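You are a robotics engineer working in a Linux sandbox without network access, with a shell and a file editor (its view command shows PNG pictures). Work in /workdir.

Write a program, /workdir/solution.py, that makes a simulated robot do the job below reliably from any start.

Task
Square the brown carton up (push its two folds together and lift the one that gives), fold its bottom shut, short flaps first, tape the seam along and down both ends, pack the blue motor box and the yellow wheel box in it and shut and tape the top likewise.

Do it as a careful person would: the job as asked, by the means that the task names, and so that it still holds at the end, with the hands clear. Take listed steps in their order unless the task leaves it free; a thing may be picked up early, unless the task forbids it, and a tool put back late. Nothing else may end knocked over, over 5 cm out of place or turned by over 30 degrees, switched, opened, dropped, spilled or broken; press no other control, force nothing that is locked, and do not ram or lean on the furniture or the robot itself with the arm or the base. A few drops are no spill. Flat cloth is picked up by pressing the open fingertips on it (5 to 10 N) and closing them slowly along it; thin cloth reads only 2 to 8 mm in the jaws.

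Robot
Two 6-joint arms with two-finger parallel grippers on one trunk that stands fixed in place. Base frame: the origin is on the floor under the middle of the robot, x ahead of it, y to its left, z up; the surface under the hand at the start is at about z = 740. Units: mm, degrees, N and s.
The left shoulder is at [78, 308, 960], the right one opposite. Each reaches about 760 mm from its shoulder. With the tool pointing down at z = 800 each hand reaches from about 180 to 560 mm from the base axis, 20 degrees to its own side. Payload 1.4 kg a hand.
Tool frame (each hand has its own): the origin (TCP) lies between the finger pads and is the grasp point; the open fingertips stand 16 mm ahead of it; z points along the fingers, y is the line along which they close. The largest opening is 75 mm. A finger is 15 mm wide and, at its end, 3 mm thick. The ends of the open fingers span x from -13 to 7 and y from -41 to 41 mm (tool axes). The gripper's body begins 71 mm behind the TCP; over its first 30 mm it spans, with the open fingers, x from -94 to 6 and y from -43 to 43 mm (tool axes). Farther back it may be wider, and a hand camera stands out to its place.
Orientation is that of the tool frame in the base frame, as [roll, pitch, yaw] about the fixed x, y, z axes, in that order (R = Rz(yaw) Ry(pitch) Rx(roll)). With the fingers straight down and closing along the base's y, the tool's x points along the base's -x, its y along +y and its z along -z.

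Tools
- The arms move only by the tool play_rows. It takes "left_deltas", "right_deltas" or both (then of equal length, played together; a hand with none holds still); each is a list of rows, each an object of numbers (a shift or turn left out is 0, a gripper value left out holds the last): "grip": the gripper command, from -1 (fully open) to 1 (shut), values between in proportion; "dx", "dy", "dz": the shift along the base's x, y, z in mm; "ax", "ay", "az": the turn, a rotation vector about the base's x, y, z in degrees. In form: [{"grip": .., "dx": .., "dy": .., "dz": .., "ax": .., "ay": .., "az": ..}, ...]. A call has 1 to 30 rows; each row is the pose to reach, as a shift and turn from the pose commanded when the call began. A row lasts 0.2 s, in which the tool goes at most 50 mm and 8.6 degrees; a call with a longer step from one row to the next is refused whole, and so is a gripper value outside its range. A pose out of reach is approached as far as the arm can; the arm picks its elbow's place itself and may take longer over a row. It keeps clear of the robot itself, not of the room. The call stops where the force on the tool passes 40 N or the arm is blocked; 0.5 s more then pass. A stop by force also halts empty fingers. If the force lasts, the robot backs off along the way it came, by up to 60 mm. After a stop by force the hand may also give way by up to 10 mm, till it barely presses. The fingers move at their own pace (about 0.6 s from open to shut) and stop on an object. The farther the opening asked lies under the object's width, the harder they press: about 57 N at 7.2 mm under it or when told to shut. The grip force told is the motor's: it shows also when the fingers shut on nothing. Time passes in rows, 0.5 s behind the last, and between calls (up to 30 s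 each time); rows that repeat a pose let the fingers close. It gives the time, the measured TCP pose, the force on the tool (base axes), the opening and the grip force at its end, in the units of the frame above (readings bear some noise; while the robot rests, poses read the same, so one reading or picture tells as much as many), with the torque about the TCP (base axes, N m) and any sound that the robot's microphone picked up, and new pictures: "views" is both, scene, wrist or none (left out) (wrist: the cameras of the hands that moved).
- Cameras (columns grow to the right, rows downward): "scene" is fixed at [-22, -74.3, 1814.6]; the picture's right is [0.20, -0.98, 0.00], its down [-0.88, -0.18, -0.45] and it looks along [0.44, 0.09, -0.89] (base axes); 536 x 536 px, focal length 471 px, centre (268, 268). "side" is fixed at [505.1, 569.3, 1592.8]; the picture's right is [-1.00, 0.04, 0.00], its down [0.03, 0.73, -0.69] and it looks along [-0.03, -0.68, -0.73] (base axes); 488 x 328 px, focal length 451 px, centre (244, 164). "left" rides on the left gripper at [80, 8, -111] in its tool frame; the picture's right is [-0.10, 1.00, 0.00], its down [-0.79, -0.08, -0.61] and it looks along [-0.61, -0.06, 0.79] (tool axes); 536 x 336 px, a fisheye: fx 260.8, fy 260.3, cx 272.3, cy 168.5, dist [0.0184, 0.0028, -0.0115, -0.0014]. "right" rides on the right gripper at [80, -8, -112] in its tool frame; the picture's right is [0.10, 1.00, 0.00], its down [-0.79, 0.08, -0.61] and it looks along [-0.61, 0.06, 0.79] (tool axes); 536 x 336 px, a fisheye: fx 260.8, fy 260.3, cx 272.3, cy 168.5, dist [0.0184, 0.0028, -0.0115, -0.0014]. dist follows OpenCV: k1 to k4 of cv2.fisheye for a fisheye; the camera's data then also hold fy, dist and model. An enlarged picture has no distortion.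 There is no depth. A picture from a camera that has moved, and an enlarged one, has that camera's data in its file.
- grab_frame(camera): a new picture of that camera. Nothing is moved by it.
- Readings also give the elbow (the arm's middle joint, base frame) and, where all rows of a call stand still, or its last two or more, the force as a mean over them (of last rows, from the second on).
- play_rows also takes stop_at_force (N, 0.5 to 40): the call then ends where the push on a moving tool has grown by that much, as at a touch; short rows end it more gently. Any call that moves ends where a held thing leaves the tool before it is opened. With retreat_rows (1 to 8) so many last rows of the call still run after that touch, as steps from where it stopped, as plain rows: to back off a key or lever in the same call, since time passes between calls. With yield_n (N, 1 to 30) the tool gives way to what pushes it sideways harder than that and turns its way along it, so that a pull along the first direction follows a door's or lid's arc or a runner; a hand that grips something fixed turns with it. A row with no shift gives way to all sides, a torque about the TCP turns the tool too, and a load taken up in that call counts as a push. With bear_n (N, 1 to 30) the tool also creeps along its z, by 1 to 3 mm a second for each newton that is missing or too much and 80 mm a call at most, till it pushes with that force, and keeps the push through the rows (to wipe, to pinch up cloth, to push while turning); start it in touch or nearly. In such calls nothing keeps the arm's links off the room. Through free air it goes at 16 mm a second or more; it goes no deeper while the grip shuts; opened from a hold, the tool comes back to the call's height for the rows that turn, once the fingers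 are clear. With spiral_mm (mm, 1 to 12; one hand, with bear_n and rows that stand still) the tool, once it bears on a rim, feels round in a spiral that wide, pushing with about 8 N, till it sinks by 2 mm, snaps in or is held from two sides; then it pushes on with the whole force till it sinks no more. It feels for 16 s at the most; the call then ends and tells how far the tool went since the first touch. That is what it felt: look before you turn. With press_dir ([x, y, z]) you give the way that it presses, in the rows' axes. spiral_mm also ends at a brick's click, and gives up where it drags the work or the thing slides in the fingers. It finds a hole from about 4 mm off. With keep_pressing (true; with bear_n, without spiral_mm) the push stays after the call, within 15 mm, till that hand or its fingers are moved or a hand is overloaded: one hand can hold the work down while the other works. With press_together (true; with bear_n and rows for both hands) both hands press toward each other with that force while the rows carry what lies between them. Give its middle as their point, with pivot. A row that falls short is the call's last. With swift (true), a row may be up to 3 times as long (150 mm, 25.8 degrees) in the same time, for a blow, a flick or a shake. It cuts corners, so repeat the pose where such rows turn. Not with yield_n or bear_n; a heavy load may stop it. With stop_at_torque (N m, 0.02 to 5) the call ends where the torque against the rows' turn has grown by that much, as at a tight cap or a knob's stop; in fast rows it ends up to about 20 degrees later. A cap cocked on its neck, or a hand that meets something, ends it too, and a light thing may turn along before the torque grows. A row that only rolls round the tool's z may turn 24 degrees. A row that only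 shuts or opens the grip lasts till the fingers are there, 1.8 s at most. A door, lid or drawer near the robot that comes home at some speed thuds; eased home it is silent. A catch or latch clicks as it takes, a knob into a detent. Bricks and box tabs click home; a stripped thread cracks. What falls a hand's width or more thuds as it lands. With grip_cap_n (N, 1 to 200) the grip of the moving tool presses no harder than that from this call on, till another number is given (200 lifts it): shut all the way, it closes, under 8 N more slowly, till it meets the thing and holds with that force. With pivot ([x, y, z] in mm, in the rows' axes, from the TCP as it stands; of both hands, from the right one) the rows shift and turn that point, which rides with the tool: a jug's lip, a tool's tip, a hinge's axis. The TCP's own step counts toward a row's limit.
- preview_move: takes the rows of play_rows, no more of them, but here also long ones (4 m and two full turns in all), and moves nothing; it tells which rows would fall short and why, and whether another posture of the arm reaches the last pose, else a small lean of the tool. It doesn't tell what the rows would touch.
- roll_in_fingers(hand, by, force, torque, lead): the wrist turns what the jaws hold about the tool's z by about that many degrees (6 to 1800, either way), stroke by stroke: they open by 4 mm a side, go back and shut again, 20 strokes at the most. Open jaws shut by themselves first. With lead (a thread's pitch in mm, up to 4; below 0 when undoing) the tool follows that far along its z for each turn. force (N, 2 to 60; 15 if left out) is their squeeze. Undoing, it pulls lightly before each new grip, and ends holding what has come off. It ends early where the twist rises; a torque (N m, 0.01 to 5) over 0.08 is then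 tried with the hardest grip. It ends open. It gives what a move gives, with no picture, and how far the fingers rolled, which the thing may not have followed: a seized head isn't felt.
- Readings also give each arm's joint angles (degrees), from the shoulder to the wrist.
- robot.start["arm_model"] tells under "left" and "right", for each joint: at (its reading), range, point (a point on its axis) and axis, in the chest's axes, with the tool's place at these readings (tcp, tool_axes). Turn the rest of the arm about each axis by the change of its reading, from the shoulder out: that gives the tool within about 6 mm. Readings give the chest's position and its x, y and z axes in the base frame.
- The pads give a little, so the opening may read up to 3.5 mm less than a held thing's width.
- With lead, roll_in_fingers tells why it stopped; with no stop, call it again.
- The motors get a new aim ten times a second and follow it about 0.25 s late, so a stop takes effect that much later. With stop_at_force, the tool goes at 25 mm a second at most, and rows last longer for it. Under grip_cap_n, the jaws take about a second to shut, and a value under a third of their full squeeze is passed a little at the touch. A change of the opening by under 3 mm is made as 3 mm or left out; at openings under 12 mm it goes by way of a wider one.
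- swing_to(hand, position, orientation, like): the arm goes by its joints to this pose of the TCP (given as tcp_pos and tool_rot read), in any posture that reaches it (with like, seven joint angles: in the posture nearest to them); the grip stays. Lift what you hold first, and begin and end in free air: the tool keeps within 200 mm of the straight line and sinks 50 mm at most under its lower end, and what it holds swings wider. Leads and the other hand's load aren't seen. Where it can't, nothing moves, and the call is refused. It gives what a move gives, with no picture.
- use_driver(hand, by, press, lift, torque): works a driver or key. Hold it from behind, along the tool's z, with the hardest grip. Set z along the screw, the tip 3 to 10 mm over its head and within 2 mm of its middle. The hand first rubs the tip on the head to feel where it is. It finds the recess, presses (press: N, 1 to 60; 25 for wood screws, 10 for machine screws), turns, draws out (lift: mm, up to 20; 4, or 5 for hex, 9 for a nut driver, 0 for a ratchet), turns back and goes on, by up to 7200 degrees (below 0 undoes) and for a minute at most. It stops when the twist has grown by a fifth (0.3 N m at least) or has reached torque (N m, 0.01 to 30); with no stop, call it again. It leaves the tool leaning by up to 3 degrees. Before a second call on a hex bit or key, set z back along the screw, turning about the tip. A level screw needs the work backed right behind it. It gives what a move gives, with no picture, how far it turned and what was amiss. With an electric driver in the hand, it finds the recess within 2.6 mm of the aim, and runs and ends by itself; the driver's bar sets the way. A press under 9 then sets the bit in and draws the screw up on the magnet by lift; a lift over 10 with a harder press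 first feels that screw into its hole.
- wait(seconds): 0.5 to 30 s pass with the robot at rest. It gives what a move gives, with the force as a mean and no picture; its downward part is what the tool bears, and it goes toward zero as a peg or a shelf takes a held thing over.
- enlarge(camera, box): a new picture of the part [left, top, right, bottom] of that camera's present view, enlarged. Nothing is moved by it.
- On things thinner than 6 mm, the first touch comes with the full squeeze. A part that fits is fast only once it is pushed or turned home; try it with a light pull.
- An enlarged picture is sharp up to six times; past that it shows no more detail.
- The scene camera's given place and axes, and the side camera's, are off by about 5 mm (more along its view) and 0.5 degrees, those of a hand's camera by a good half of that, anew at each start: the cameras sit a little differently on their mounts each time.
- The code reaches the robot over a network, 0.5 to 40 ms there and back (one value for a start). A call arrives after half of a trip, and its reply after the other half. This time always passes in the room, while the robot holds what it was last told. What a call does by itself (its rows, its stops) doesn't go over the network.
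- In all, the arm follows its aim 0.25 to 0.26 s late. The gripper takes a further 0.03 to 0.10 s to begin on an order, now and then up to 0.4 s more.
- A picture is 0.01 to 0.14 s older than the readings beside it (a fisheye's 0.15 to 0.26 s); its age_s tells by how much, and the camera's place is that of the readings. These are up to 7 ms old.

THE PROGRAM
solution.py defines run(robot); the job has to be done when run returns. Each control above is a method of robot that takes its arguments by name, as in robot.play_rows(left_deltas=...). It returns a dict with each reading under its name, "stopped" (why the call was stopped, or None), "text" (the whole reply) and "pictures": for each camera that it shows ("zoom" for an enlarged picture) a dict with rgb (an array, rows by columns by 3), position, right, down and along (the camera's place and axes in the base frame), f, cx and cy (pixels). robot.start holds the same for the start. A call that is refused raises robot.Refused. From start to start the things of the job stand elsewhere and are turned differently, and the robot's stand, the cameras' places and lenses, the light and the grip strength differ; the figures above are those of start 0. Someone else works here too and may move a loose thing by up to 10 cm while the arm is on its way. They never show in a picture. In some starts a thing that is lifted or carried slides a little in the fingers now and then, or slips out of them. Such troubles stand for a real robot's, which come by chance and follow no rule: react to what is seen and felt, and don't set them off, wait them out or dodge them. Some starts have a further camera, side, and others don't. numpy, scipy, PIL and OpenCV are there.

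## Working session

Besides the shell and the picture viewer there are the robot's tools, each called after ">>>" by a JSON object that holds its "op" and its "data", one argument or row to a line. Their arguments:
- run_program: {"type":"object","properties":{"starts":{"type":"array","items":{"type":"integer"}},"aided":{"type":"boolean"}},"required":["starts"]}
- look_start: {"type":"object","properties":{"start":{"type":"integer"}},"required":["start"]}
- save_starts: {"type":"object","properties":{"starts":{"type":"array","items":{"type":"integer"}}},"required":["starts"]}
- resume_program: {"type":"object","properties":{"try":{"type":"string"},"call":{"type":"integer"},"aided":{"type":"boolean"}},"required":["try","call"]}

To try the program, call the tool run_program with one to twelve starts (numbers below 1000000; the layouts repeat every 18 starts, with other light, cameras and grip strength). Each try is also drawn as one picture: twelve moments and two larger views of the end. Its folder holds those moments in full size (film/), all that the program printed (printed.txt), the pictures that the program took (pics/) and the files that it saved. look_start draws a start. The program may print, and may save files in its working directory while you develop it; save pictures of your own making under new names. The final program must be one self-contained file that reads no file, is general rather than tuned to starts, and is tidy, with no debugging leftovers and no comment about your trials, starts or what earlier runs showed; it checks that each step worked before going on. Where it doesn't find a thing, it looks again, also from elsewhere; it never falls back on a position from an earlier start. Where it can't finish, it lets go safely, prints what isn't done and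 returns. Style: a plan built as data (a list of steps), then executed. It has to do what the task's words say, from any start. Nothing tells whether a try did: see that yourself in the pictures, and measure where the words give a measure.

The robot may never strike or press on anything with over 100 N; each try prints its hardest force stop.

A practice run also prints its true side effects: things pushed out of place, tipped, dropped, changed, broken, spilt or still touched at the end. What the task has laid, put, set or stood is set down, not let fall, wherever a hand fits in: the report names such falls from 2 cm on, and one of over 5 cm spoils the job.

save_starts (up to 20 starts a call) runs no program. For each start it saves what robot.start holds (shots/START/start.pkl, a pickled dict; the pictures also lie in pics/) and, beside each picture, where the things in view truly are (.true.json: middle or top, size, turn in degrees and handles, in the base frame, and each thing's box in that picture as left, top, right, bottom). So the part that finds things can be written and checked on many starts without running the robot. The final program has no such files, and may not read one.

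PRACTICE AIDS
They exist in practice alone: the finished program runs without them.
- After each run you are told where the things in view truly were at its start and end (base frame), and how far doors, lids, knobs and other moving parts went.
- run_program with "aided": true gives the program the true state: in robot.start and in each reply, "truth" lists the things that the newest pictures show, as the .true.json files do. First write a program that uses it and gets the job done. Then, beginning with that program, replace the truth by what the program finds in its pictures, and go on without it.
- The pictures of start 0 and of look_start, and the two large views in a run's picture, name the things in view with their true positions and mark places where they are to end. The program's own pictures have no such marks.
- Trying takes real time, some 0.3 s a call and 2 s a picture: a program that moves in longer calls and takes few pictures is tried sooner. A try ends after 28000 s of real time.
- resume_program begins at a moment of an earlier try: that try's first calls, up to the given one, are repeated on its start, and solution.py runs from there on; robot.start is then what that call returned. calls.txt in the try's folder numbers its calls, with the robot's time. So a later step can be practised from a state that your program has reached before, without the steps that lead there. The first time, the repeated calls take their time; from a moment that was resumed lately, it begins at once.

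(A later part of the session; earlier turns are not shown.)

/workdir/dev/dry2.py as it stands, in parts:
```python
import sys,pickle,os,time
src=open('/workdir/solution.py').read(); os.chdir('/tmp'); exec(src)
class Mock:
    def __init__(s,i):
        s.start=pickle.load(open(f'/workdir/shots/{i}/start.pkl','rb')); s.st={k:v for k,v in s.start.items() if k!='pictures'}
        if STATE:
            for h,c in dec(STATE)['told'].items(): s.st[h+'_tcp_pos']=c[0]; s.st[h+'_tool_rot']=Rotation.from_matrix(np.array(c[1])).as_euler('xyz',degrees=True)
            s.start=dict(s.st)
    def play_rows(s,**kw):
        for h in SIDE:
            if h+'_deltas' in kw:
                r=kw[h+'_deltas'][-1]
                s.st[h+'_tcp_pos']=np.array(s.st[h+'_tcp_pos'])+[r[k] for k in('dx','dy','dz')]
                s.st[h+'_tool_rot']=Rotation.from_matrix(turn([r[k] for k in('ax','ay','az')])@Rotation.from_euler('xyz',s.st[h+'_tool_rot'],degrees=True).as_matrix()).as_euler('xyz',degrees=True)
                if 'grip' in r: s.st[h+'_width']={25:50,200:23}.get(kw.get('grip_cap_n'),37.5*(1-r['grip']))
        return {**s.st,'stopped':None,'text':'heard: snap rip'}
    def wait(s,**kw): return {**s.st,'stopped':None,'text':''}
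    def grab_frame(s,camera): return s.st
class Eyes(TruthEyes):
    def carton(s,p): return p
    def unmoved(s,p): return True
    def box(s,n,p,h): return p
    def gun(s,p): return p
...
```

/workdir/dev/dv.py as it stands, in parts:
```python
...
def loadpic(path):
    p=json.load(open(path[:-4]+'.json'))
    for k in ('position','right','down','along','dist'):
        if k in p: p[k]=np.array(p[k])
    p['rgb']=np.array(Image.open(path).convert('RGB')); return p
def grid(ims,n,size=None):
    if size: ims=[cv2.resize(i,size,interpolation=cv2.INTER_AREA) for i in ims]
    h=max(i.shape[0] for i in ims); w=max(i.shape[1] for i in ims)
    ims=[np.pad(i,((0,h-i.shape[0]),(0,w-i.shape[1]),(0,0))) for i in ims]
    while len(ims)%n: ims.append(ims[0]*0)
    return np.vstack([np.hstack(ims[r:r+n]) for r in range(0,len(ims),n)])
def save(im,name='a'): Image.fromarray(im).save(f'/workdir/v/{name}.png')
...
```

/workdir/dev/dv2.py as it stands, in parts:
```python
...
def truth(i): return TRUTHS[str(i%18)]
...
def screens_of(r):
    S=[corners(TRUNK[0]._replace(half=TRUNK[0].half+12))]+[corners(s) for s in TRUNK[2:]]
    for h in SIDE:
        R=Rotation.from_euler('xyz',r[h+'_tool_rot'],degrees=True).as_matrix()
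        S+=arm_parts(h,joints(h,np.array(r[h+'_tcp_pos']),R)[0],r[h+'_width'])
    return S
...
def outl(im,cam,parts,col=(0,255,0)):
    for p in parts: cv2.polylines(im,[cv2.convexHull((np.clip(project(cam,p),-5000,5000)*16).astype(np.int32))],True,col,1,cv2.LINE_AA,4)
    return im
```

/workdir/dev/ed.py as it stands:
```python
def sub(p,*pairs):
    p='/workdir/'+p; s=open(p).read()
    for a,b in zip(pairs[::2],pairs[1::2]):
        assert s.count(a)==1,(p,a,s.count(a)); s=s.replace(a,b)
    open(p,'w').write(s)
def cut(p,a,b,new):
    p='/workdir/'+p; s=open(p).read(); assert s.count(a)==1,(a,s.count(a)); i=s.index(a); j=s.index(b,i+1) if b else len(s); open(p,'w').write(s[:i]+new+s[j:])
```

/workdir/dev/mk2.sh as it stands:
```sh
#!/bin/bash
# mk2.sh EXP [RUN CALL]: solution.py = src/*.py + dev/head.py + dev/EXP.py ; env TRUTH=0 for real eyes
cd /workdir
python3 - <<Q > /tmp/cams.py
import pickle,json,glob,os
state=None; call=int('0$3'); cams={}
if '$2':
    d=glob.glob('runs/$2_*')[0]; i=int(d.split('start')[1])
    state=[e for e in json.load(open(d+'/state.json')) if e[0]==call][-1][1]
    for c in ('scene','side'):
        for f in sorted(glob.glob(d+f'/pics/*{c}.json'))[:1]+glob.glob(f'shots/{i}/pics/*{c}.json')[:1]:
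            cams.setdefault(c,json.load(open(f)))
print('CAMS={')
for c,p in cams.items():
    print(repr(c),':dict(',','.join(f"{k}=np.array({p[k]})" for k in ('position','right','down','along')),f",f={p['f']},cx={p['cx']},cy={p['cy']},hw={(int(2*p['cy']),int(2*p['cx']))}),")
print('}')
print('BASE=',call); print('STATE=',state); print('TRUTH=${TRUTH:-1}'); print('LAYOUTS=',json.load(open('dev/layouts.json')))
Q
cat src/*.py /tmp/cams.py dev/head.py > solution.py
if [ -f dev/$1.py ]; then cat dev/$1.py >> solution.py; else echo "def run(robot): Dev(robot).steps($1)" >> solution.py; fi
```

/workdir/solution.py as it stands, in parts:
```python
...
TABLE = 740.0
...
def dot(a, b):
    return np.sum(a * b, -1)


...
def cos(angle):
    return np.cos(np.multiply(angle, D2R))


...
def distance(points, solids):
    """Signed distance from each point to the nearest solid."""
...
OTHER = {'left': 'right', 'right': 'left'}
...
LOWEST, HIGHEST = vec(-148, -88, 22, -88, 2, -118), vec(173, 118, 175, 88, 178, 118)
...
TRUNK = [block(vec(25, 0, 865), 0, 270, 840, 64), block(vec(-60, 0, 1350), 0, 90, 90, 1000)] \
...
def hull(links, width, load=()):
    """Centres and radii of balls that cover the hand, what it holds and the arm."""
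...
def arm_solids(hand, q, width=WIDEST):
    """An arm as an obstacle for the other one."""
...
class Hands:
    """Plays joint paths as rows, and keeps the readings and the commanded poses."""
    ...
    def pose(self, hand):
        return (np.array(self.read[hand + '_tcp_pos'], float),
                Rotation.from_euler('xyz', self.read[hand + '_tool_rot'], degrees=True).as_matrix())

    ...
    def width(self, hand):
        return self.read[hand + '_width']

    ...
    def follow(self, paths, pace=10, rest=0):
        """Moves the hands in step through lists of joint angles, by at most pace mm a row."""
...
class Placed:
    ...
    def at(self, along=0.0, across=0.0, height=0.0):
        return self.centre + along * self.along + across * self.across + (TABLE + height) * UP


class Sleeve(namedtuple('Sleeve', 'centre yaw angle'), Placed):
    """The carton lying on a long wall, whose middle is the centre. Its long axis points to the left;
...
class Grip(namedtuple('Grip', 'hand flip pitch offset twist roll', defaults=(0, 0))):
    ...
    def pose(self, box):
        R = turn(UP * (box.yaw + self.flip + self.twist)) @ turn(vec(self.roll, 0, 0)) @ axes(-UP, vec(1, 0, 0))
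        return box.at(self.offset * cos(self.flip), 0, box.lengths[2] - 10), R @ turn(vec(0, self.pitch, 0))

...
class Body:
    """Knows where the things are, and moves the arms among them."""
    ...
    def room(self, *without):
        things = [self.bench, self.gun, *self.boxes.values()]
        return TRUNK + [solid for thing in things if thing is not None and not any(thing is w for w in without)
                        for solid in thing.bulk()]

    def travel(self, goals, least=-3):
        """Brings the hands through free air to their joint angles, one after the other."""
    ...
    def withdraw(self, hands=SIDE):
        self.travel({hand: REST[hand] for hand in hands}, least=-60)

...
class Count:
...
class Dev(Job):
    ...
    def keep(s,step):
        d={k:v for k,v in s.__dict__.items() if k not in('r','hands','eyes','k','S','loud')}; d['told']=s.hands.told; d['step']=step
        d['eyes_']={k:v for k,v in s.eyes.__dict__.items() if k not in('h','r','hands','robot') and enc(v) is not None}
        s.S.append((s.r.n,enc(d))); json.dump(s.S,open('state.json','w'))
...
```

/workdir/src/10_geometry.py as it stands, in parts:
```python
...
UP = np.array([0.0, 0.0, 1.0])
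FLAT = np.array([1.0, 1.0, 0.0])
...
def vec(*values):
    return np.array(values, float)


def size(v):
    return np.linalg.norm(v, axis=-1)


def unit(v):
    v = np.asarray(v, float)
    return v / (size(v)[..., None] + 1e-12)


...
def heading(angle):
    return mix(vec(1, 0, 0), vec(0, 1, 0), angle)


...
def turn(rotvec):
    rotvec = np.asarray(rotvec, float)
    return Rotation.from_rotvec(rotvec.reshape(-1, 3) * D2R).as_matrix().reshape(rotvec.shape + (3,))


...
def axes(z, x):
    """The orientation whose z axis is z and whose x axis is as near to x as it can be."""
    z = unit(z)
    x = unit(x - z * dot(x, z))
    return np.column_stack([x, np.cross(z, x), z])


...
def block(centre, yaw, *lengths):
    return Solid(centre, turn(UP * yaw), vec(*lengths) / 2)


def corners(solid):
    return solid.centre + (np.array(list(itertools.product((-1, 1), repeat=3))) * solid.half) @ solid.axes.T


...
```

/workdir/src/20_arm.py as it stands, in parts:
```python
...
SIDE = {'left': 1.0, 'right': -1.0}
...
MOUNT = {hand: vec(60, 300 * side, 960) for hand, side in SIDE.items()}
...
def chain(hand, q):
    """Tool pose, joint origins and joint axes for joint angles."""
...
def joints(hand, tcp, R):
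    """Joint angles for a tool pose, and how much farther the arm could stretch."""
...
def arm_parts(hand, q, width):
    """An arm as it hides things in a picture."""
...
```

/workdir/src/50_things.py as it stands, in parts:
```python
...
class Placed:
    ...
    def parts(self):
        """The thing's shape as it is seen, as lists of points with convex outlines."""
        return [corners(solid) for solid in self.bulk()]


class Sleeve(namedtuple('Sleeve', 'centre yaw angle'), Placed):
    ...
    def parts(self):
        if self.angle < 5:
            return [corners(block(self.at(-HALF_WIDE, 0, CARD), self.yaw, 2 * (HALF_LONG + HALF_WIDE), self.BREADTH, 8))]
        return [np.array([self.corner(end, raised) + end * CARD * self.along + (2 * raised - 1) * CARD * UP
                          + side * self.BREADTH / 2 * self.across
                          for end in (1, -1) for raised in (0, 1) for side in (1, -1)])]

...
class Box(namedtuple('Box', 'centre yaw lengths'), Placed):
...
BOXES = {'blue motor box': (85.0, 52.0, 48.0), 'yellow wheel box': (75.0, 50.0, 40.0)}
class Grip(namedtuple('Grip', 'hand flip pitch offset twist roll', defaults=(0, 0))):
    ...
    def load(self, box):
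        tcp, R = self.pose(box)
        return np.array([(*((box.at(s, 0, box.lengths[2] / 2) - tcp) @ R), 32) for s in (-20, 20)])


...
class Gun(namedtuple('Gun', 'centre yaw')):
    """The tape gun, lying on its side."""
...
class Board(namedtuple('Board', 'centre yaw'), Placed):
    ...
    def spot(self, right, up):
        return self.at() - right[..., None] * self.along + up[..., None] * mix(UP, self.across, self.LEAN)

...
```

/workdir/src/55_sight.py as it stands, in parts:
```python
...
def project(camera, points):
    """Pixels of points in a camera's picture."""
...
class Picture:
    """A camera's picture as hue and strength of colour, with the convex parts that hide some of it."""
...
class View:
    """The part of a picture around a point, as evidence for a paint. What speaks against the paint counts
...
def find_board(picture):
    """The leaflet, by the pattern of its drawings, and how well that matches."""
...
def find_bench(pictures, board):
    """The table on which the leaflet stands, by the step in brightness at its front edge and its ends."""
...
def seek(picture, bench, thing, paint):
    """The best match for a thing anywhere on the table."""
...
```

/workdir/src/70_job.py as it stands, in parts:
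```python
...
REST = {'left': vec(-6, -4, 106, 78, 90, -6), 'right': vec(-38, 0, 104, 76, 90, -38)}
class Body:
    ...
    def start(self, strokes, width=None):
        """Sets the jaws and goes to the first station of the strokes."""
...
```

```bash
cd /workdir && cat >> dev/dv2.py <<'E'
def runpics(d):
    """[(call, path, camera, truth dict, readings)] for pictures of a dev run"""
    L=[json.loads(l) for l in open(d+'/truth.jsonl')]; L=[l for l in L if l[0]>L[0][0] or len(l[1])==1]
    F=[f for f in sorted(glob.glob(d+'/pics/*.png')) if not os.path.basename(f).startswith('000')]
    out=[]
    for l,f in zip(L,F):
        assert l[1][0] in f,(l[:2],f)
        out.append((l[0],f,l[1][0],{t['name']:t for t in l[2]},{h+k:v for h in SIDE for k,v in zip(('_tcp_pos','_tool_rot','_width'),l[3][h])}))
    return out
E
cat > /tmp/a.py <<'E'
exec(open('/workdir/dev/dv2.py').read())
ims=[]
for d in ('058_start0','058_start4','058_start14','058_start1','057_start9'):
    try: RP=runpics('runs/'+d)
    except AssertionError as e: print(d,e); continue
    for n,f,cam,T,r in RP:
        if cam not in SIDE: continue
        p=Picture(loadpic(f),screens_of(r)); tcp=np.array(r[cam+'_tcp_pos']); o=f'{d} {n} {cam} {tcp} '
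        im=p.camera['rgb'].copy(); im[p.layers[...,3]==0]//=2
        for name,paint in (('blue motor box','blue'),('yellow wheel box','yellow'),('red tape gun','gun')):
            if name not in T: continue
            t=T[name]; c=vec(*t['centre'][:2],0)
            if size((c-tcp)*FLAT)>130: continue
            th=Gun(c,t['yaw']) if paint=='gun' else Box(c,t['yaw'],BOXES[name])
            m=View(p,c+UP*765,420 if paint=='gun' else 200,paint).fit(th); e=m.thing.centre-c
            o+=f'| {paint} {e[:2]} {m.thing.yaw-th.yaw:.1f} s{m.seen:.2f} q{m.share:.2f}'
            outl(im,p.camera,m.thing.parts())
            if paint=='gun' or len(ims)<2: ims.append(im)
        print(o)
save(grid(ims[:9],3))
E
python3 /tmp/a.py
```

```text
Traceback (most recent call last):
  File "/tmp/a.py", line 8, in <module>
    p=Picture(loadpic(f),screens_of(r)); tcp=np.array(r[cam+'_tcp_pos']); o=f'{d} {n} {cam} {tcp} '
                         ~~~~~~~~~~^^^
  File "<string>", line 22, in screens_of
  File "scipy/spatial/transform/_rotation.pyx", line 1428, in scipy.spatial.transform._rotation.Rotation.from_euler
  File "scipy/spatial/transform/_rotation.pyx", line 541, in scipy.spatial.transform._rotation._format_angles
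ValueError: Expected `angles` to be at most 2-dimensional with width equal to number of axes specified, got () for shape
```

View /workdir/v/a.png

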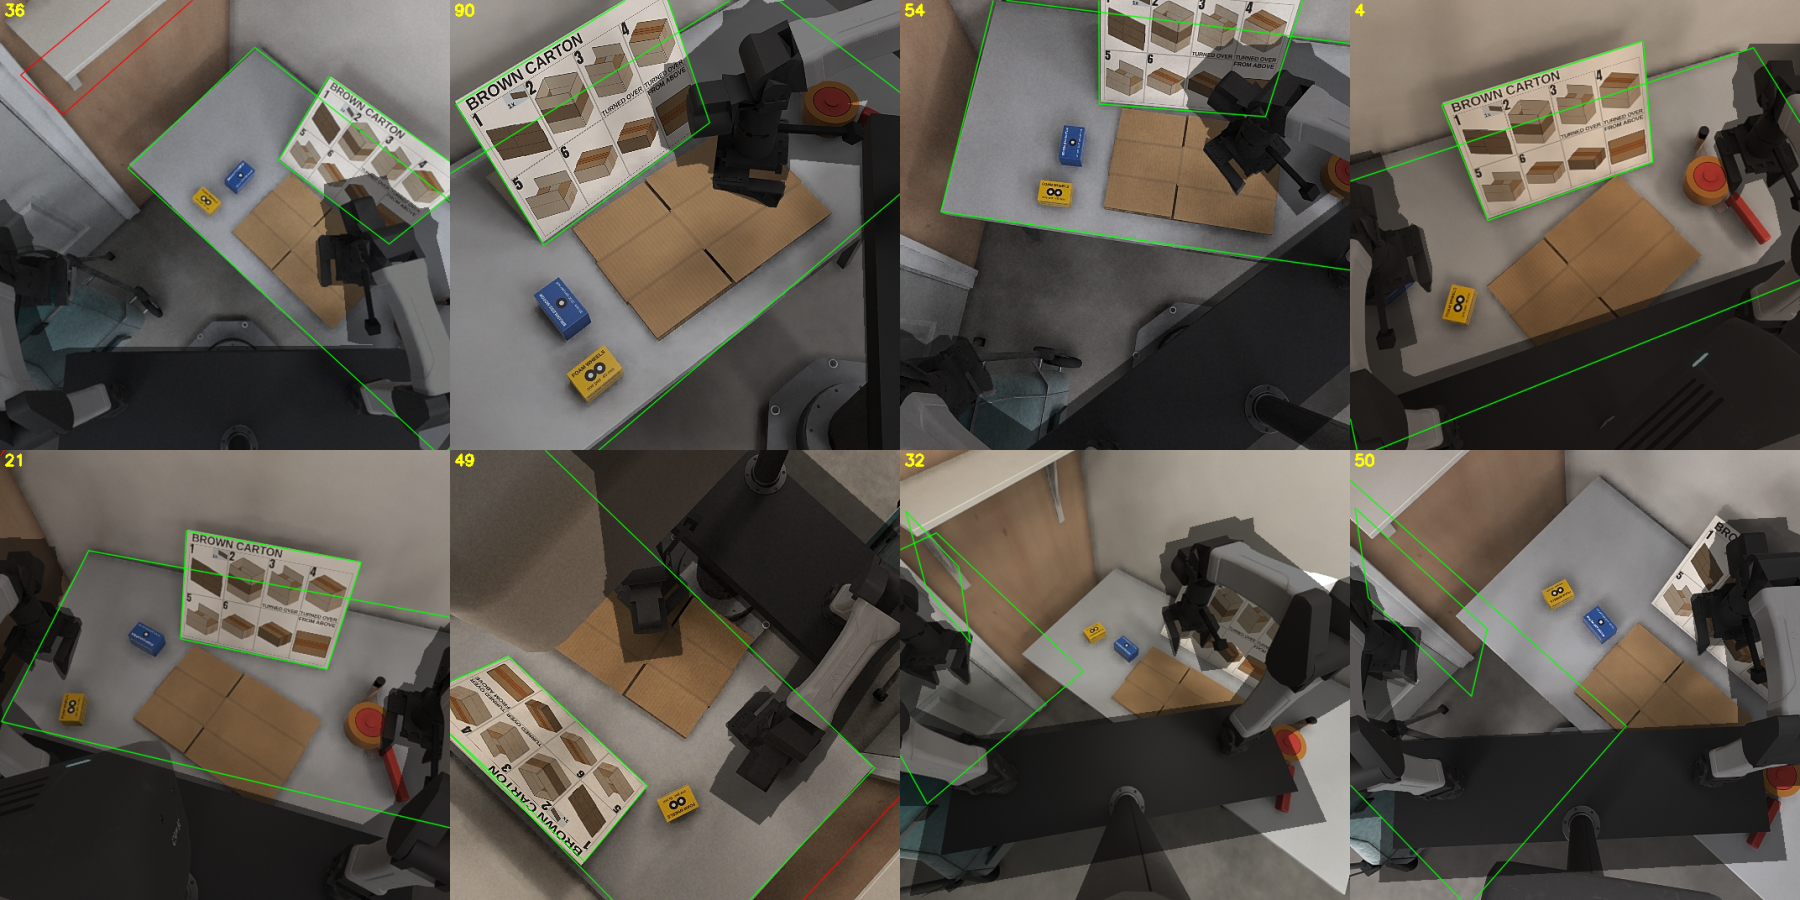

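```bash
cd /workdir && cat >> dev/dv2.py <<'E'
def wristpic(f,i,width=75):
    cam=loadpic(f); h='left' if 'left' in f else 'right'; s=start(i); c0=s['pictures'][h]
    M=lambda c:np.column_stack([c['right'],c['down'],c['along']])
    R0=Rotation.from_euler('xyz',s[h+'_tool_rot'],degrees=True).as_matrix()
    R=M(cam)@M(c0).T@R0; tcp=cam['position']-R@(R0.T@(c0['position']-np.array(s[h+'_tcp_pos'])))
    return Picture(cam,arm_parts(h,joints(h,tcp,R)[0],width)),tcp,R
E
rm -f v/a.png; sed -i "s/p=Picture(loadpic(f),screens_of(r)); tcp=np.array(r\[cam+'_tcp_pos'\]);/p,tcp,R=wristpic(f,int(d.split('start')[1]),50 if 'red tape gun' in T and size(vec(*T['red tape gun']['centre'])-loadpic(f)['position'])<260 else 75);/" /tmp/a.py; python3 /tmp/a.py
```

```text
058_start0 6 right [569.1  56.3 840.4] | blue [0.1 2.5] 5.1 s0.88 q0.93| yellow [-1.   4.4] 1.9 s0.99 q0.92
058_start0 14 right [ 414.5 -544.6  839.5] | yellow [2.6 1.4] -0.1 s0.98 q0.91
058_start0 18 left [636.   -2.5 846.2] | blue [ 6.1 -6.5] 0.8 s0.91 q0.97
058_start0 26 left [514.3  83.8 845.6] | blue [ 6.3 -7.8] 0.3 s0.93 q0.97
058_start0 30 right [517.2  88.2 842.5] | blue [1.4 3.1] -1.4 s0.80 q0.93
058_start0 39 right [ 217.7 -682.8  841.9] | blue [ 0.6 -2.7] 0.6 s0.85 q0.96
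058_start0 134 right [ 218.8 -506.4  879.5] | gun [ 1.8 -0.6] -0.2 s0.83 q0.95
058_start0 140 right [ 219.7 -545.8  878.8] | gun [-0.4  1.3] 1.4 s0.79 q0.97
058_start0 143 right [ 139.2 -580.5  836.6] | gun [ 2.2 -4. ] 0.7 s0.43 q0.93
058_start0 170 right [ 141.1 -580.5  836.4] | gun [ 2.9 -3.4] 0.8 s0.43 q0.90
058_start0 194 right [ 251.3 -693.1  862.6] | blue [-1.7 -1.9] 0.5 s0.90 q0.95
058_start0 209 right [ 422.8 -567.7  854.8] | yellow [ 3.2 -0.3] 0.4 s0.96 q0.91
058_start0 258 right [ 143.4 -584.7  836.5] | gun [ 3.2 -3.7] 0.5 s0.42 q0.92
058_start0 285 right [ 143.2 -584.3  836.1] | gun [ 3.3 -3.4] 1.3 s0.44 q0.93
058_start0 290 right [ 213.1 -555.9  880. ] | gun [-0.9  0.3] 0.5 s0.76 q0.96
058_start0 296 right [ 218.9 -506.8  877.6] | gun [1.1 0.6] 2.0 s0.80 q0.96
058_start4 6 left [312.  227.8 856. ] | yellow [-5.1  7.4] 0.3 s0.93 q0.94
058_start4 14 left [299.9 324.7 854.1] | blue [-12.4   2.6] 0.9 s0.83 q0.95| yellow [-7.5 -0.7] 1.1 s0.93 q0.96
058_start4 18 left [402.6 366.6 862.9] | blue [-5.9  1.7] 1.0 s0.84 q0.91| yellow [-11.   -8.8] 3.6 s0.97 q0.84
058_start4 26 left [467.6  25.7 861.7] | blue [-0.2  8. ] 0.4 s0.93 q0.93
058_start4 30 right [453.9  19.9 862. ] | blue [ 1.4 -3.4] 6.0 s0.90 q0.93
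058_start4 38 right [ 390.1 -590.7  859.7] | blue [-3.  -6.1] 4.4 s0.93 q0.95
058_start14 6 right [453.8 -80.4 861.7] | blue [ 9.7 16.2] -2.1 s0.90 q0.93
058_start14 15 right [ 223.1 -667.1  861.4] | blue [  0.5 -29.2] -2.6 s0.93 q0.97
058_start14 19 left [546.   54.7 850.4] | yellow [  0.2 -13.9] 3.1 s0.96 q0.95
058_start14 27 left [407.7  61.3 849.3] | yellow [  2.1 -17.9] 3.9 s0.97 q0.95
058_start14 31 right [426.2  58.1 853.7] | yellow [-8.2 18.7] -2.1 s0.91 q0.90
058_start14 40 right [  25.5 -706.3  851.5] | yellow [-15.6 -27.7] -2.5 s0.91 q0.95
058_start1 6 right [595.5 -88.9 855.8] | blue [1.8 2.7] 0.4 s0.93 q0.96
058_start1 15 right [ 119.3 -698.5  852.1] | blue [ -1.8 -11.4] 2.2 s0.95 q0.96
057_start9 103 right [ 486.6 -333.1  880.2] | gun [ 1.7 -1.8] 0.5 s0.77 q0.93
057_start9 109 right [ 487.2 -369.5  877.2] | gun [ 0.4 -0.6] 1.6 s0.74 q0.95
057_start9 112 right [ 463.5 -446.6  834.8] | gun [-3.7  1.7] 1.1 s0.45 q0.92
057_start9 144 right [ 463.8 -445.1  834.2] | gun [-3.1  4.3] 1.8 s0.43 q0.91
057_start9 168 left [547.9 366.7 861.9] | blue [4.2 0.6] -0.4 s0.90 q0.92
057_start9 183 left [312.4 378.7 855.5] | yellow [ 3.2 -1.7] 0.2 s0.93 q0.94
057_start9 232 right [ 464.3 -449.1  834.8] | gun [-1.  6.] 1.1 s0.40 q0.90
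057_start9 257 right [ 467.7 -448.9  835.5] | gun [-2.4  3.9] 2.0 s0.42 q0.91
057_start9 262 right [ 499.2 -375.   880.1] | gun [4.2 1.7] 0.4 s0.69 q0.93
057_start9 268 right [ 486.3 -331.3  877.1] | gun [ 1.  -2.4] 1.4 s0.74 q0.94
```

View /workdir/v/a.png

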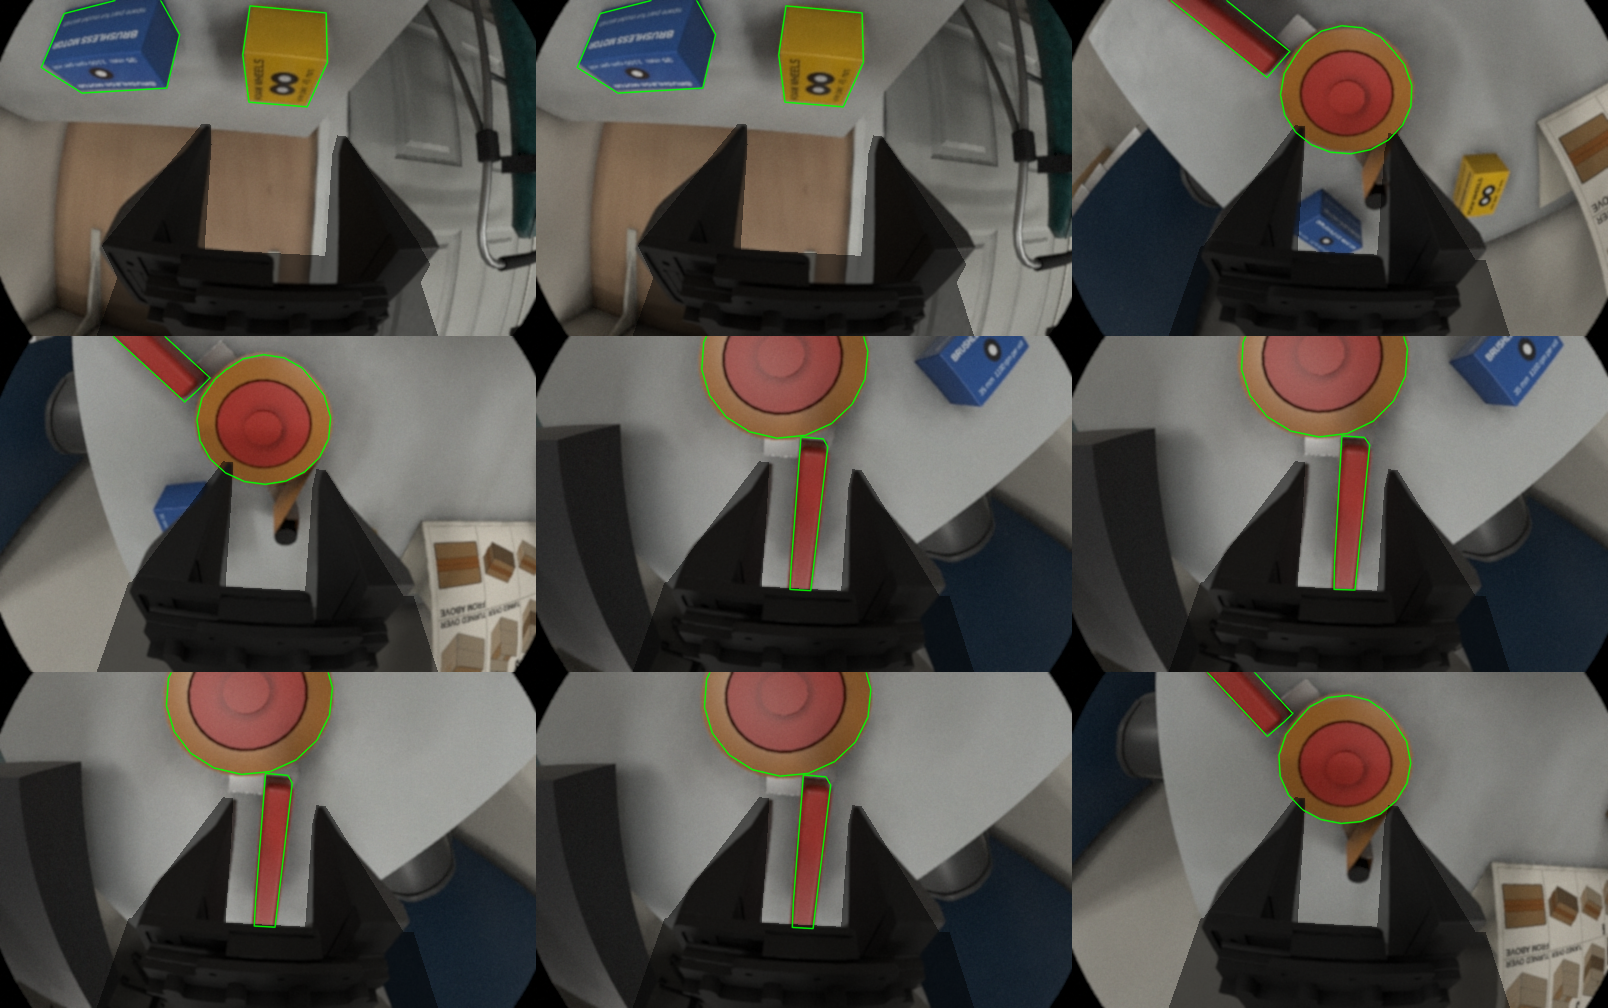

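```bash
cd /workdir && cat >> dev/dv2.py <<'E'
from scipy.optimize import least_squares
def camM(c): return np.column_stack([c['right'],c['down'],c['along']])
def movecam(c,x):
    M=turn(x[3:6])@camM(c); return {**c,'position':c['position']+x[:3],'right':M[:,0],'down':M[:,1],'along':M[:,2]}
def truecam(c,things):
    obs=[]
    for t in things:
        if 'box' not in t or 'size' not in t or 'centre' not in t or t.get('tilt') or 'carton' in t['name']: continue
        P=corners(block(vec(*t['centre']),t['yaw'],*t['size']))
        d=unit(P-c['position'])@c['along']
        if d.min()>0.25: obs.append((P,vec(*t['box']),t['name']))
    def res(x):
        cc=movecam(c,x); r=[]
        for P,b,n in obs:
            px=project(cc,P)+0.5; r+=list(np.r_[px.min(0),px.max(0)]-b)
        return np.r_[r,x[:3]/20,x[3:]/5]
    if len(obs)<2: return None
    s=least_squares(res,np.zeros(6),loss='soft_l1'); cov=np.linalg.inv(s.jac.T@s.jac)*0.25
    return s.x,np.sqrt(np.diag(cov)),s.fun[:-6],[o[2] for o in obs]
E
cat > /tmp/a.py <<'E'
exec(open('/workdir/dev/dv2.py').read())
for i in range(0,40):
    s=start(i)
    for h in ('scene','right','left'):
        T=json.load(open(f'shots/{i}/pics/000_{h}.true.json'))['things']
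        r=truecam(s['pictures'][h],T)
        if r is None or len(r[3])<3 or (h=='scene' and i>5): continue
        x,sd,f,n=r; o=f'{i} {h} n{len(n)} rms{f.std():.1f} {x} sd{sd[:3].max():.0f}'
        if h!='scene':
            c=s['pictures'][h]; tcp=np.array(s[h+'_tcp_pos']); R=Rotation.from_euler('xyz',s[h+'_tool_rot'],degrees=True).as_matrix()
            t2=c['position']+x[:3]+turn(x[3:])@(tcp-c['position']); o+=f' tcp{t2-tcp} dq{joints(h,t2,turn(x[3:])@R)[0]-joints(h,tcp,R)[0]}'
        print(o)
E
python3 /tmp/a.py
```

```text
0 scene n3 rms14.8 [  8.4 280.4  -0.9 -13.    0.3  -4.4] sd18
0 right n3 rms5.1 [86.7 19.4 89.7 -2.6  9.1  0.3] sd9 tcp[68.1 14.4 78.4] dq[ 13.   21.2 -42.7  28.3   6.7  13. ]
2 scene n4 rms28.5 [220.3   1.5 166.    3.   10.9  -6.2] sd10
3 scene n3 rms8.6 [-78.2  68.7   0.7  -3.1  -3.7  -2.3] sd13
3 left n3 rms8.3 [-2.8 17.6  1.4 -1.6 -1.2 -2.1] sd4 tcp[-0.9 11.6  3.4] dq[-2.8  0.1 -1.1  0.4 -1.9 -4.9]
4 scene n4 rms12.5 [-80.6 -16.8  47.7   1.1  -3.   -1.9] sd15
4 right n4 rms7.7 [-3.3 24.6 32.7 -0.3  1.7 -6.4] sd4 tcp[-6.2 15.3 30.4] dq[ 1.9 -0.7 -5.8  8.2  0.6  8.4]
4 left n4 rms9.0 [ 7.1 27.1  2.8 -3.9 -1.  -3.9] sd3 tcp[ 8.  14.   5.3] dq[-4.3  0.8 -2.2  0.6 -3.9 -8.2]
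5 scene n4 rms18.9 [ 0.7 53.  48.3 -1.1 -0.  -1.1] sd24
7 right n3 rms4.1 [ 4.  15.7 81.6 -5.2  6.6 -1.4] sd8 tcp[-9.4  3.4 72.9] dq[  3.5   3.3 -18.7  20.8   6.5   5.3]
7 left n3 rms4.9 [ 6.8  8.2 14.1 -0.7  1.8 -4.7] sd5 tcp[ 2.2  0.6 11.8] dq[ 1.3  1.1 -3.5  4.1  1.  -3.4]
8 right n3 rms10.1 [  -8.9 -112.3   75.5    4.8    4.5   10.8] sd16 tcp[-21.2 -89.   71.3] dq[-19.2   1.3 -16.6  21.1  -3.3 -30.2]
9 right n3 rms5.0 [ 26.5 -14.   71.5  -1.    7.   -2.3] sd14 tcp[ 12.6 -18.9  62.3] dq[ -1.8  10.5 -25.3  21.4   2.6   0.6]
9 left n3 rms12.9 [-6.2 38.4 56.   3.9  2.4 -4.3] sd7 tcp[-11.6  40.5  52.4] dq[ -2.7   4.2 -15.6   8.2   3.4  -7.1]
13 right n3 rms6.8 [-35.9  31.2  66.5  -3.5   4.1  -2.9] sd5 tcp[-44.   20.6  61.2] dq[ 4.9 -6.3 -6.2 16.5  3.6  7.9]
13 left n3 rms5.1 [-13.7   7.3  11.3   0.6  -2.6  -4.6] sd10 tcp[-9.4  1.8 15. ] dq[-3.5 -2.  -1.9  2.9 -2.5 -8.1]
15 right n4 rms10.9 [-17.7  92.  104.7  -9.6   4.3  -3.2] sd3 tcp[-26.5  68.9  99.8] dq[ 16.1 -10.8 -11.   22.5  10.6  19.4]
18 left n3 rms6.3 [161.  124.1 -23.6  -9.3   7.7 -13.3] sd15 tcp[139.5  89.1 -28.7] dq[ -3.   61.9 -89.8  39.3  -3.4 -16.7]
20 right n3 rms8.1 [-44.8 109.2 -67.7 -10.4 -13.3  -4. ] sd4 tcp[-21.8  84.5 -45.3] dq[ 29.5  -6.9  15.8 -14.1  16.1  32.8]
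21 left n3 rms12.4 [-2.4 24.3  8.6 -1.5 -0.3 -5.8] sd4 tcp[-3.1 13.3  9.3] dq[-2.7  0.2 -2.4  2.6 -1.5 -8.4]
22 right n4 rms7.7 [-3.4 28.7 36.  -0.8  1.7 -6.7] sd4 tcp[-6.3 18.  33.7] dq[ 2.6 -0.9 -6.3  8.8  1.1  9.4]
22 left n4 rms12.5 [-9.5 -6.  -7.3  1.1 -4.1  0.1] sd3 tcp[-1.7 -3.9 -1.5] dq[ 0.9 -4.3  5.1 -4.9  0.6  1. ]
23 right n3 rms8.7 [34.7 15.8 41.9 -1.9  5.7 -1.7] sd3 tcp[23.5  9.8 34.1] dq[  1.6  11.3 -21.2  15.8   1.2   3.4]
25 right n3 rms6.3 [ 1.4 10.  22.9 -4.6  0.6 -0.3] sd5 tcp[ 0.3  0.7 21.7] dq[  1.2   4.1 -10.4  10.1   2.7   1.6]
25 left n3 rms5.9 [ 6.7  9.4 13.9 -1.   1.8 -5.3] sd5 tcp[ 2.   0.3 11.7] dq[ 1.2  1.2 -3.6  4.3  0.8 -4. ]
27 right n3 rms6.2 [ 3.7 -5.9 46.5 -0.6  3.5 -2.7] sd10 tcp[ -3.  -10.7  41.7] dq[ -1.7   3.  -12.2  12.5   1.4   1. ]
27 left n3 rms9.3 [-7.2 -5.2 -8.5  2.1 -2.3  0. ] sd3 tcp[-2.8 -1.  -5.5] dq[ 0.8 -3.1  4.5 -4.1  1.5  0.8]
31 right n3 rms6.8 [-25.4  53.1  -5.1  -5.2  -1.6  -3.8] sd4 tcp[-22.3  37.6  -2.8] dq[  7.    8.3 -12.7   8.1   4.1  10.9]
31 left n3 rms4.6 [-17.3  14.1 -19.6  -2.9  -2.9  -3.2] sd8 tcp[-12.4   4.1 -14.8] dq[-3.3 -4.7  7.6 -4.7 -3.7 -6.4]
33 right n3 rms2.5 [ 26.3 -17.5  37.6  -1.8   1.4   4.2] sd5 tcp[ 22.9 -15.3  35.3] dq[ -2.2   6.3 -16.1  11.6   1.5  -6.4]
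35 right n3 rms2.7 [-44.2  74.9  56.3  -6.9  -0.2  -3.4] sd12 tcp[-44.   56.9  56.8] dq[ 14.6 -10.6  -1.8  12.9   6.9  18. ]
35 left n3 rms5.0 [-36.  -12.8  63.7  -0.5  -0.3   2.6] sd8 tcp[-35.  -10.1  64.2] dq[ -0.8  -4.  -11.   14.8  -0.6   1.8]
36 left n3 rms5.4 [150.4 115.6 -14.9  -8.2   7.2 -11.6] sd15 tcp[131.2  84.4 -20.8] dq[ -2.9  57.2 -82.2  35.4  -2.9 -14.8]
37 right n3 rms8.5 [ -1.5  34.5 -18.1  -3.7  -2.1  -0.8] sd3 tcp[  2.5  26.3 -15.6] dq[ 7.1  1.1  2.1 -4.1  4.1  7.9]
39 right n3 rms4.9 [-33.7  59.1  -8.5  -4.8  -4.1  -6.6] sd3 tcp[-26.   40.6  -2.5] dq[  7.8   7.7 -12.8   7.6   5.8  14.5]
39 left n3 rms7.7 [-9.1 -4.7 -6.5  2.4 -2.9  0.3] sd6 tcp[-3.6  0.3 -2.5] dq[ 0.3 -3.9  4.8 -4.4  1.2  0.6]
```

```bash
cd /workdir
python3 - <<'E'
exec(open('/workdir/dev/ed.py').read())
exec(open('/workdir/dev/dv2.py').read())
for z in (1040,1060):
  for r in (220,250,280):
    print(z,r,joints('right',MOUNT['right']*FLAT+r*heading(-38)+UP*z,axes(-UP,-heading(-38)))[0])
print(chain('right',REST['right']).tcp,chain('left',REST['left']).tcp)
print(np.array([start(i)['left_tcp_pos']+start(i)['right_tcp_pos'] for i in range(108)]).min(0),np.array([start(i)['left_tcp_pos']+start(i)['right_tcp_pos'] for i in range(108)]).max(0))
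print(start(0)['arm_model']['right'])
E
```

```text
1040 220 [-38.   -0.3  91.2  89.1  90.    0. ]
1040 250 [-38.    6.3  84.2  89.5  90.   -0. ]
1040 280 [-38.   13.2  76.1  90.7  90.    0. ]
1060 220 [-38.    0.9  85.3  93.8  90.    0. ]
1060 250 [-38.    7.6  78.1  94.4  90.   -0. ]
1060 280 [-38.   14.7  69.4  95.9  90.    0. ]
[ 230.  -467.6  982.8] [267.8 326.5 991. ]
[  85.2   75.7  958.6  229.9 -492.8  958.2] [ 351.8  555.  1031.5  400.3   36.2 1033.3]
{'at': [-41.83, 3.23, 0.0, 98.2, 78.31, 90.34, -41.69], 'range': [[-148.0, 173.0], [-88.0, 118.0], [0.0, 0.0], [2.0, 175.0], [-88.0, 88.0], [2.0, 178.0], [-118.0, 118.0]], 'point': [[60.0, -300.0, -40.9], [74.9, -313.3, 0.0], [74.9, -313.3, 0.0], [86.0, -323.2, 263.6], [273.8, -491.3, 273.8], [303.5, -517.9, 200.0], [274.0, -491.8, 164.5]], 'axis': [[0.0, 0.0, 1.0], [0.6669, 0.7451, 0.0], [0.0, 0.0, 0.0], [0.6669, 0.7451, 0.0], [0.6669, 0.7451, 0.0], [-0.7451, 0.6669, -0.0045], [-0.0007, -0.0074, -1.0]], 'slides': [False, False, False, False, False, False, False], 'tcp': [229.9, -492.7, 33.6], 'tool_axes': [[-1.0, 0.0024, 0.0006], [0.0024, 1.0, -0.0074], [-0.0007, -0.0074, -1.0]]}
```

```bash
cd /workdir && cat > dev/c1.py <<'E'
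import pickle
def screens(hands):
    S=[corners(TRUNK[0]._replace(half=TRUNK[0].half+12))]+[corners(s) for s in TRUNK[2:]]
    return S+[p for h in SIDE for p in arm_parts(h,joints(h,*hands.pose(h))[0],hands.width(h))]
def run(robot):
    r=Count(robot); hands=Hands(r); keep=[]
    def look(cam,tag='',zoom=None):
        rep=r.enlarge(camera=cam,box=zoom) if zoom else r.grab_frame(camera=cam)
        p=rep['pictures']['zoom' if zoom else cam]
        keep.append((cam,tag,p,{k:v for k,v in hands.read.items() if k not in('pictures','truth','text')},dict(hands.told)))
        return Picture(p,screens(hands))
    q=hands.q('right'); up=vec(q[0],-15,95,78,90,q[5])
    hands.follow({'right':np.linspace(q,up,4)[1:].tolist()+np.linspace(up,vec(-38,-15,95,78,90,-38),5)[1:].tolist()},35,rest=2)
    p=look('scene','first'); board,qual=find_board(p); bench=find_bench([(p,1),(look('left','first'),0.5),(look('right','first'),0.5)],board)
    print('board',board,qual,'bench',bench[:2])
    b=Body.__new__(Body); b.hands=hands; b.bench=bench; b.carton=b.gun=None; b.boxes={}; b.load={h:() for h in SIDE}; b.log=print
    b.withdraw(['left'])
    p=look('scene','clear'); flat=seek(p,bench,Sleeve(0*UP,0,2),'card').thing
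    c=project(p.camera,board.spot(vec(-215,215,215,-215),vec(-5,-5,310,310))); lo,hi=np.clip(c.min(0),0,536),np.clip(c.max(0),0,536)
    look('scene','zoom',[int(v) for v in (*lo,*hi)])
    mid=(flat.at(-85)+board.at(0,30,60))/2
    rng=np.random.default_rng(1); floor=[block(bench.centre+UP*TABLE,bench.yaw,1200,600,130)]
    for hand in SIDE:
        q=rng.uniform(LOWEST+12,HIGHEST-12,(60000,6)); q[:,0]=rng.uniform(-40,90,len(q)); L=chain(hand,q)
        eye=L.tcp+L.R@vec(80,0,-111); ax=L.R@unit(vec(-0.35,0,0.94)); d=mid-eye
        ok=(dot(unit(d),ax)>cos(22))&(size(d)>300)&(size(d)<620)&(eye[:,2]>900)&(L.tcp[:,2]<1100)&(dot(eye-board.at(),board.across)<-80)
        q=q[ok]; cen,rad=hull(chain(hand,q),75); room=b.room()+floor+arm_solids(OTHER[hand],hands.q(OTHER[hand]))
        q=q[((distance(cen,room)-rad).min(-1)>45)&((cen[...,2]-rad).min(-1)>790)]
        pick=[0]
        for k in range(11): pick.append(np.argmax(np.min([size((q-q[j])*vec(1,1,1,1,1,.5)) for j in pick],0)))
        pick=pick[:len(q)]; order=[]; now=hands.q(hand)
        while pick: j=min(pick,key=lambda j:size(q[j]-now)); pick.remove(j); order.append(j); now=q[j]
        print(hand,len(q))
        for j in order+order[-3:-6:-2]:
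            try: b.travel({hand:q[j]},least=15)
            except Trouble as e: print(e); continue
            hands.wait(0.5); look(hand,'cal')
        b.withdraw([hand])
    pickle.dump(keep,open('keep.pkl','wb'))
E
python3 - <<'E'
exec(open('/workdir/dev/ed.py').read())
sub('dev/mk2.sh',"; print('LAYOUTS=',json.load(open('dev/layouts.json')))","")
E
bash dev/mk2.sh c1; cat > /tmp/dry.py <<'E'
import sys,pickle,os,time
src=open('/workdir/solution.py').read(); os.chdir('/tmp'); exec(src)
_s=open('/workdir/dev/dry2.py').read(); exec(_s[_s.index('class Mock'):_s.index('class Eyes')])
Mock.grab_frame=lambda s,camera:{'pictures':s.start['pictures']}
Mock.enlarge=lambda s,camera,box:{'pictures':{'zoom':s.start['pictures']['scene']}}
for i in (9,15): run(Mock(i))
E
python3 /tmp/dry.py
```

```text
board Board(centre=array([634.,  -1.,   0.]), yaw=np.float64(89.98885952342512)) 0.38312264467065227 bench (array([523.,  -5.,   0.]), np.float64(90.11654213453414))
left 424
right 459
board Board(centre=array([ 578., -343.,    0.]), yaw=np.float64(45.09044290294194)) 0.3760816114915594 bench (array([ 540., -226.,    0.]), np.float64(45.626059938143705))
left 315
right 278
```

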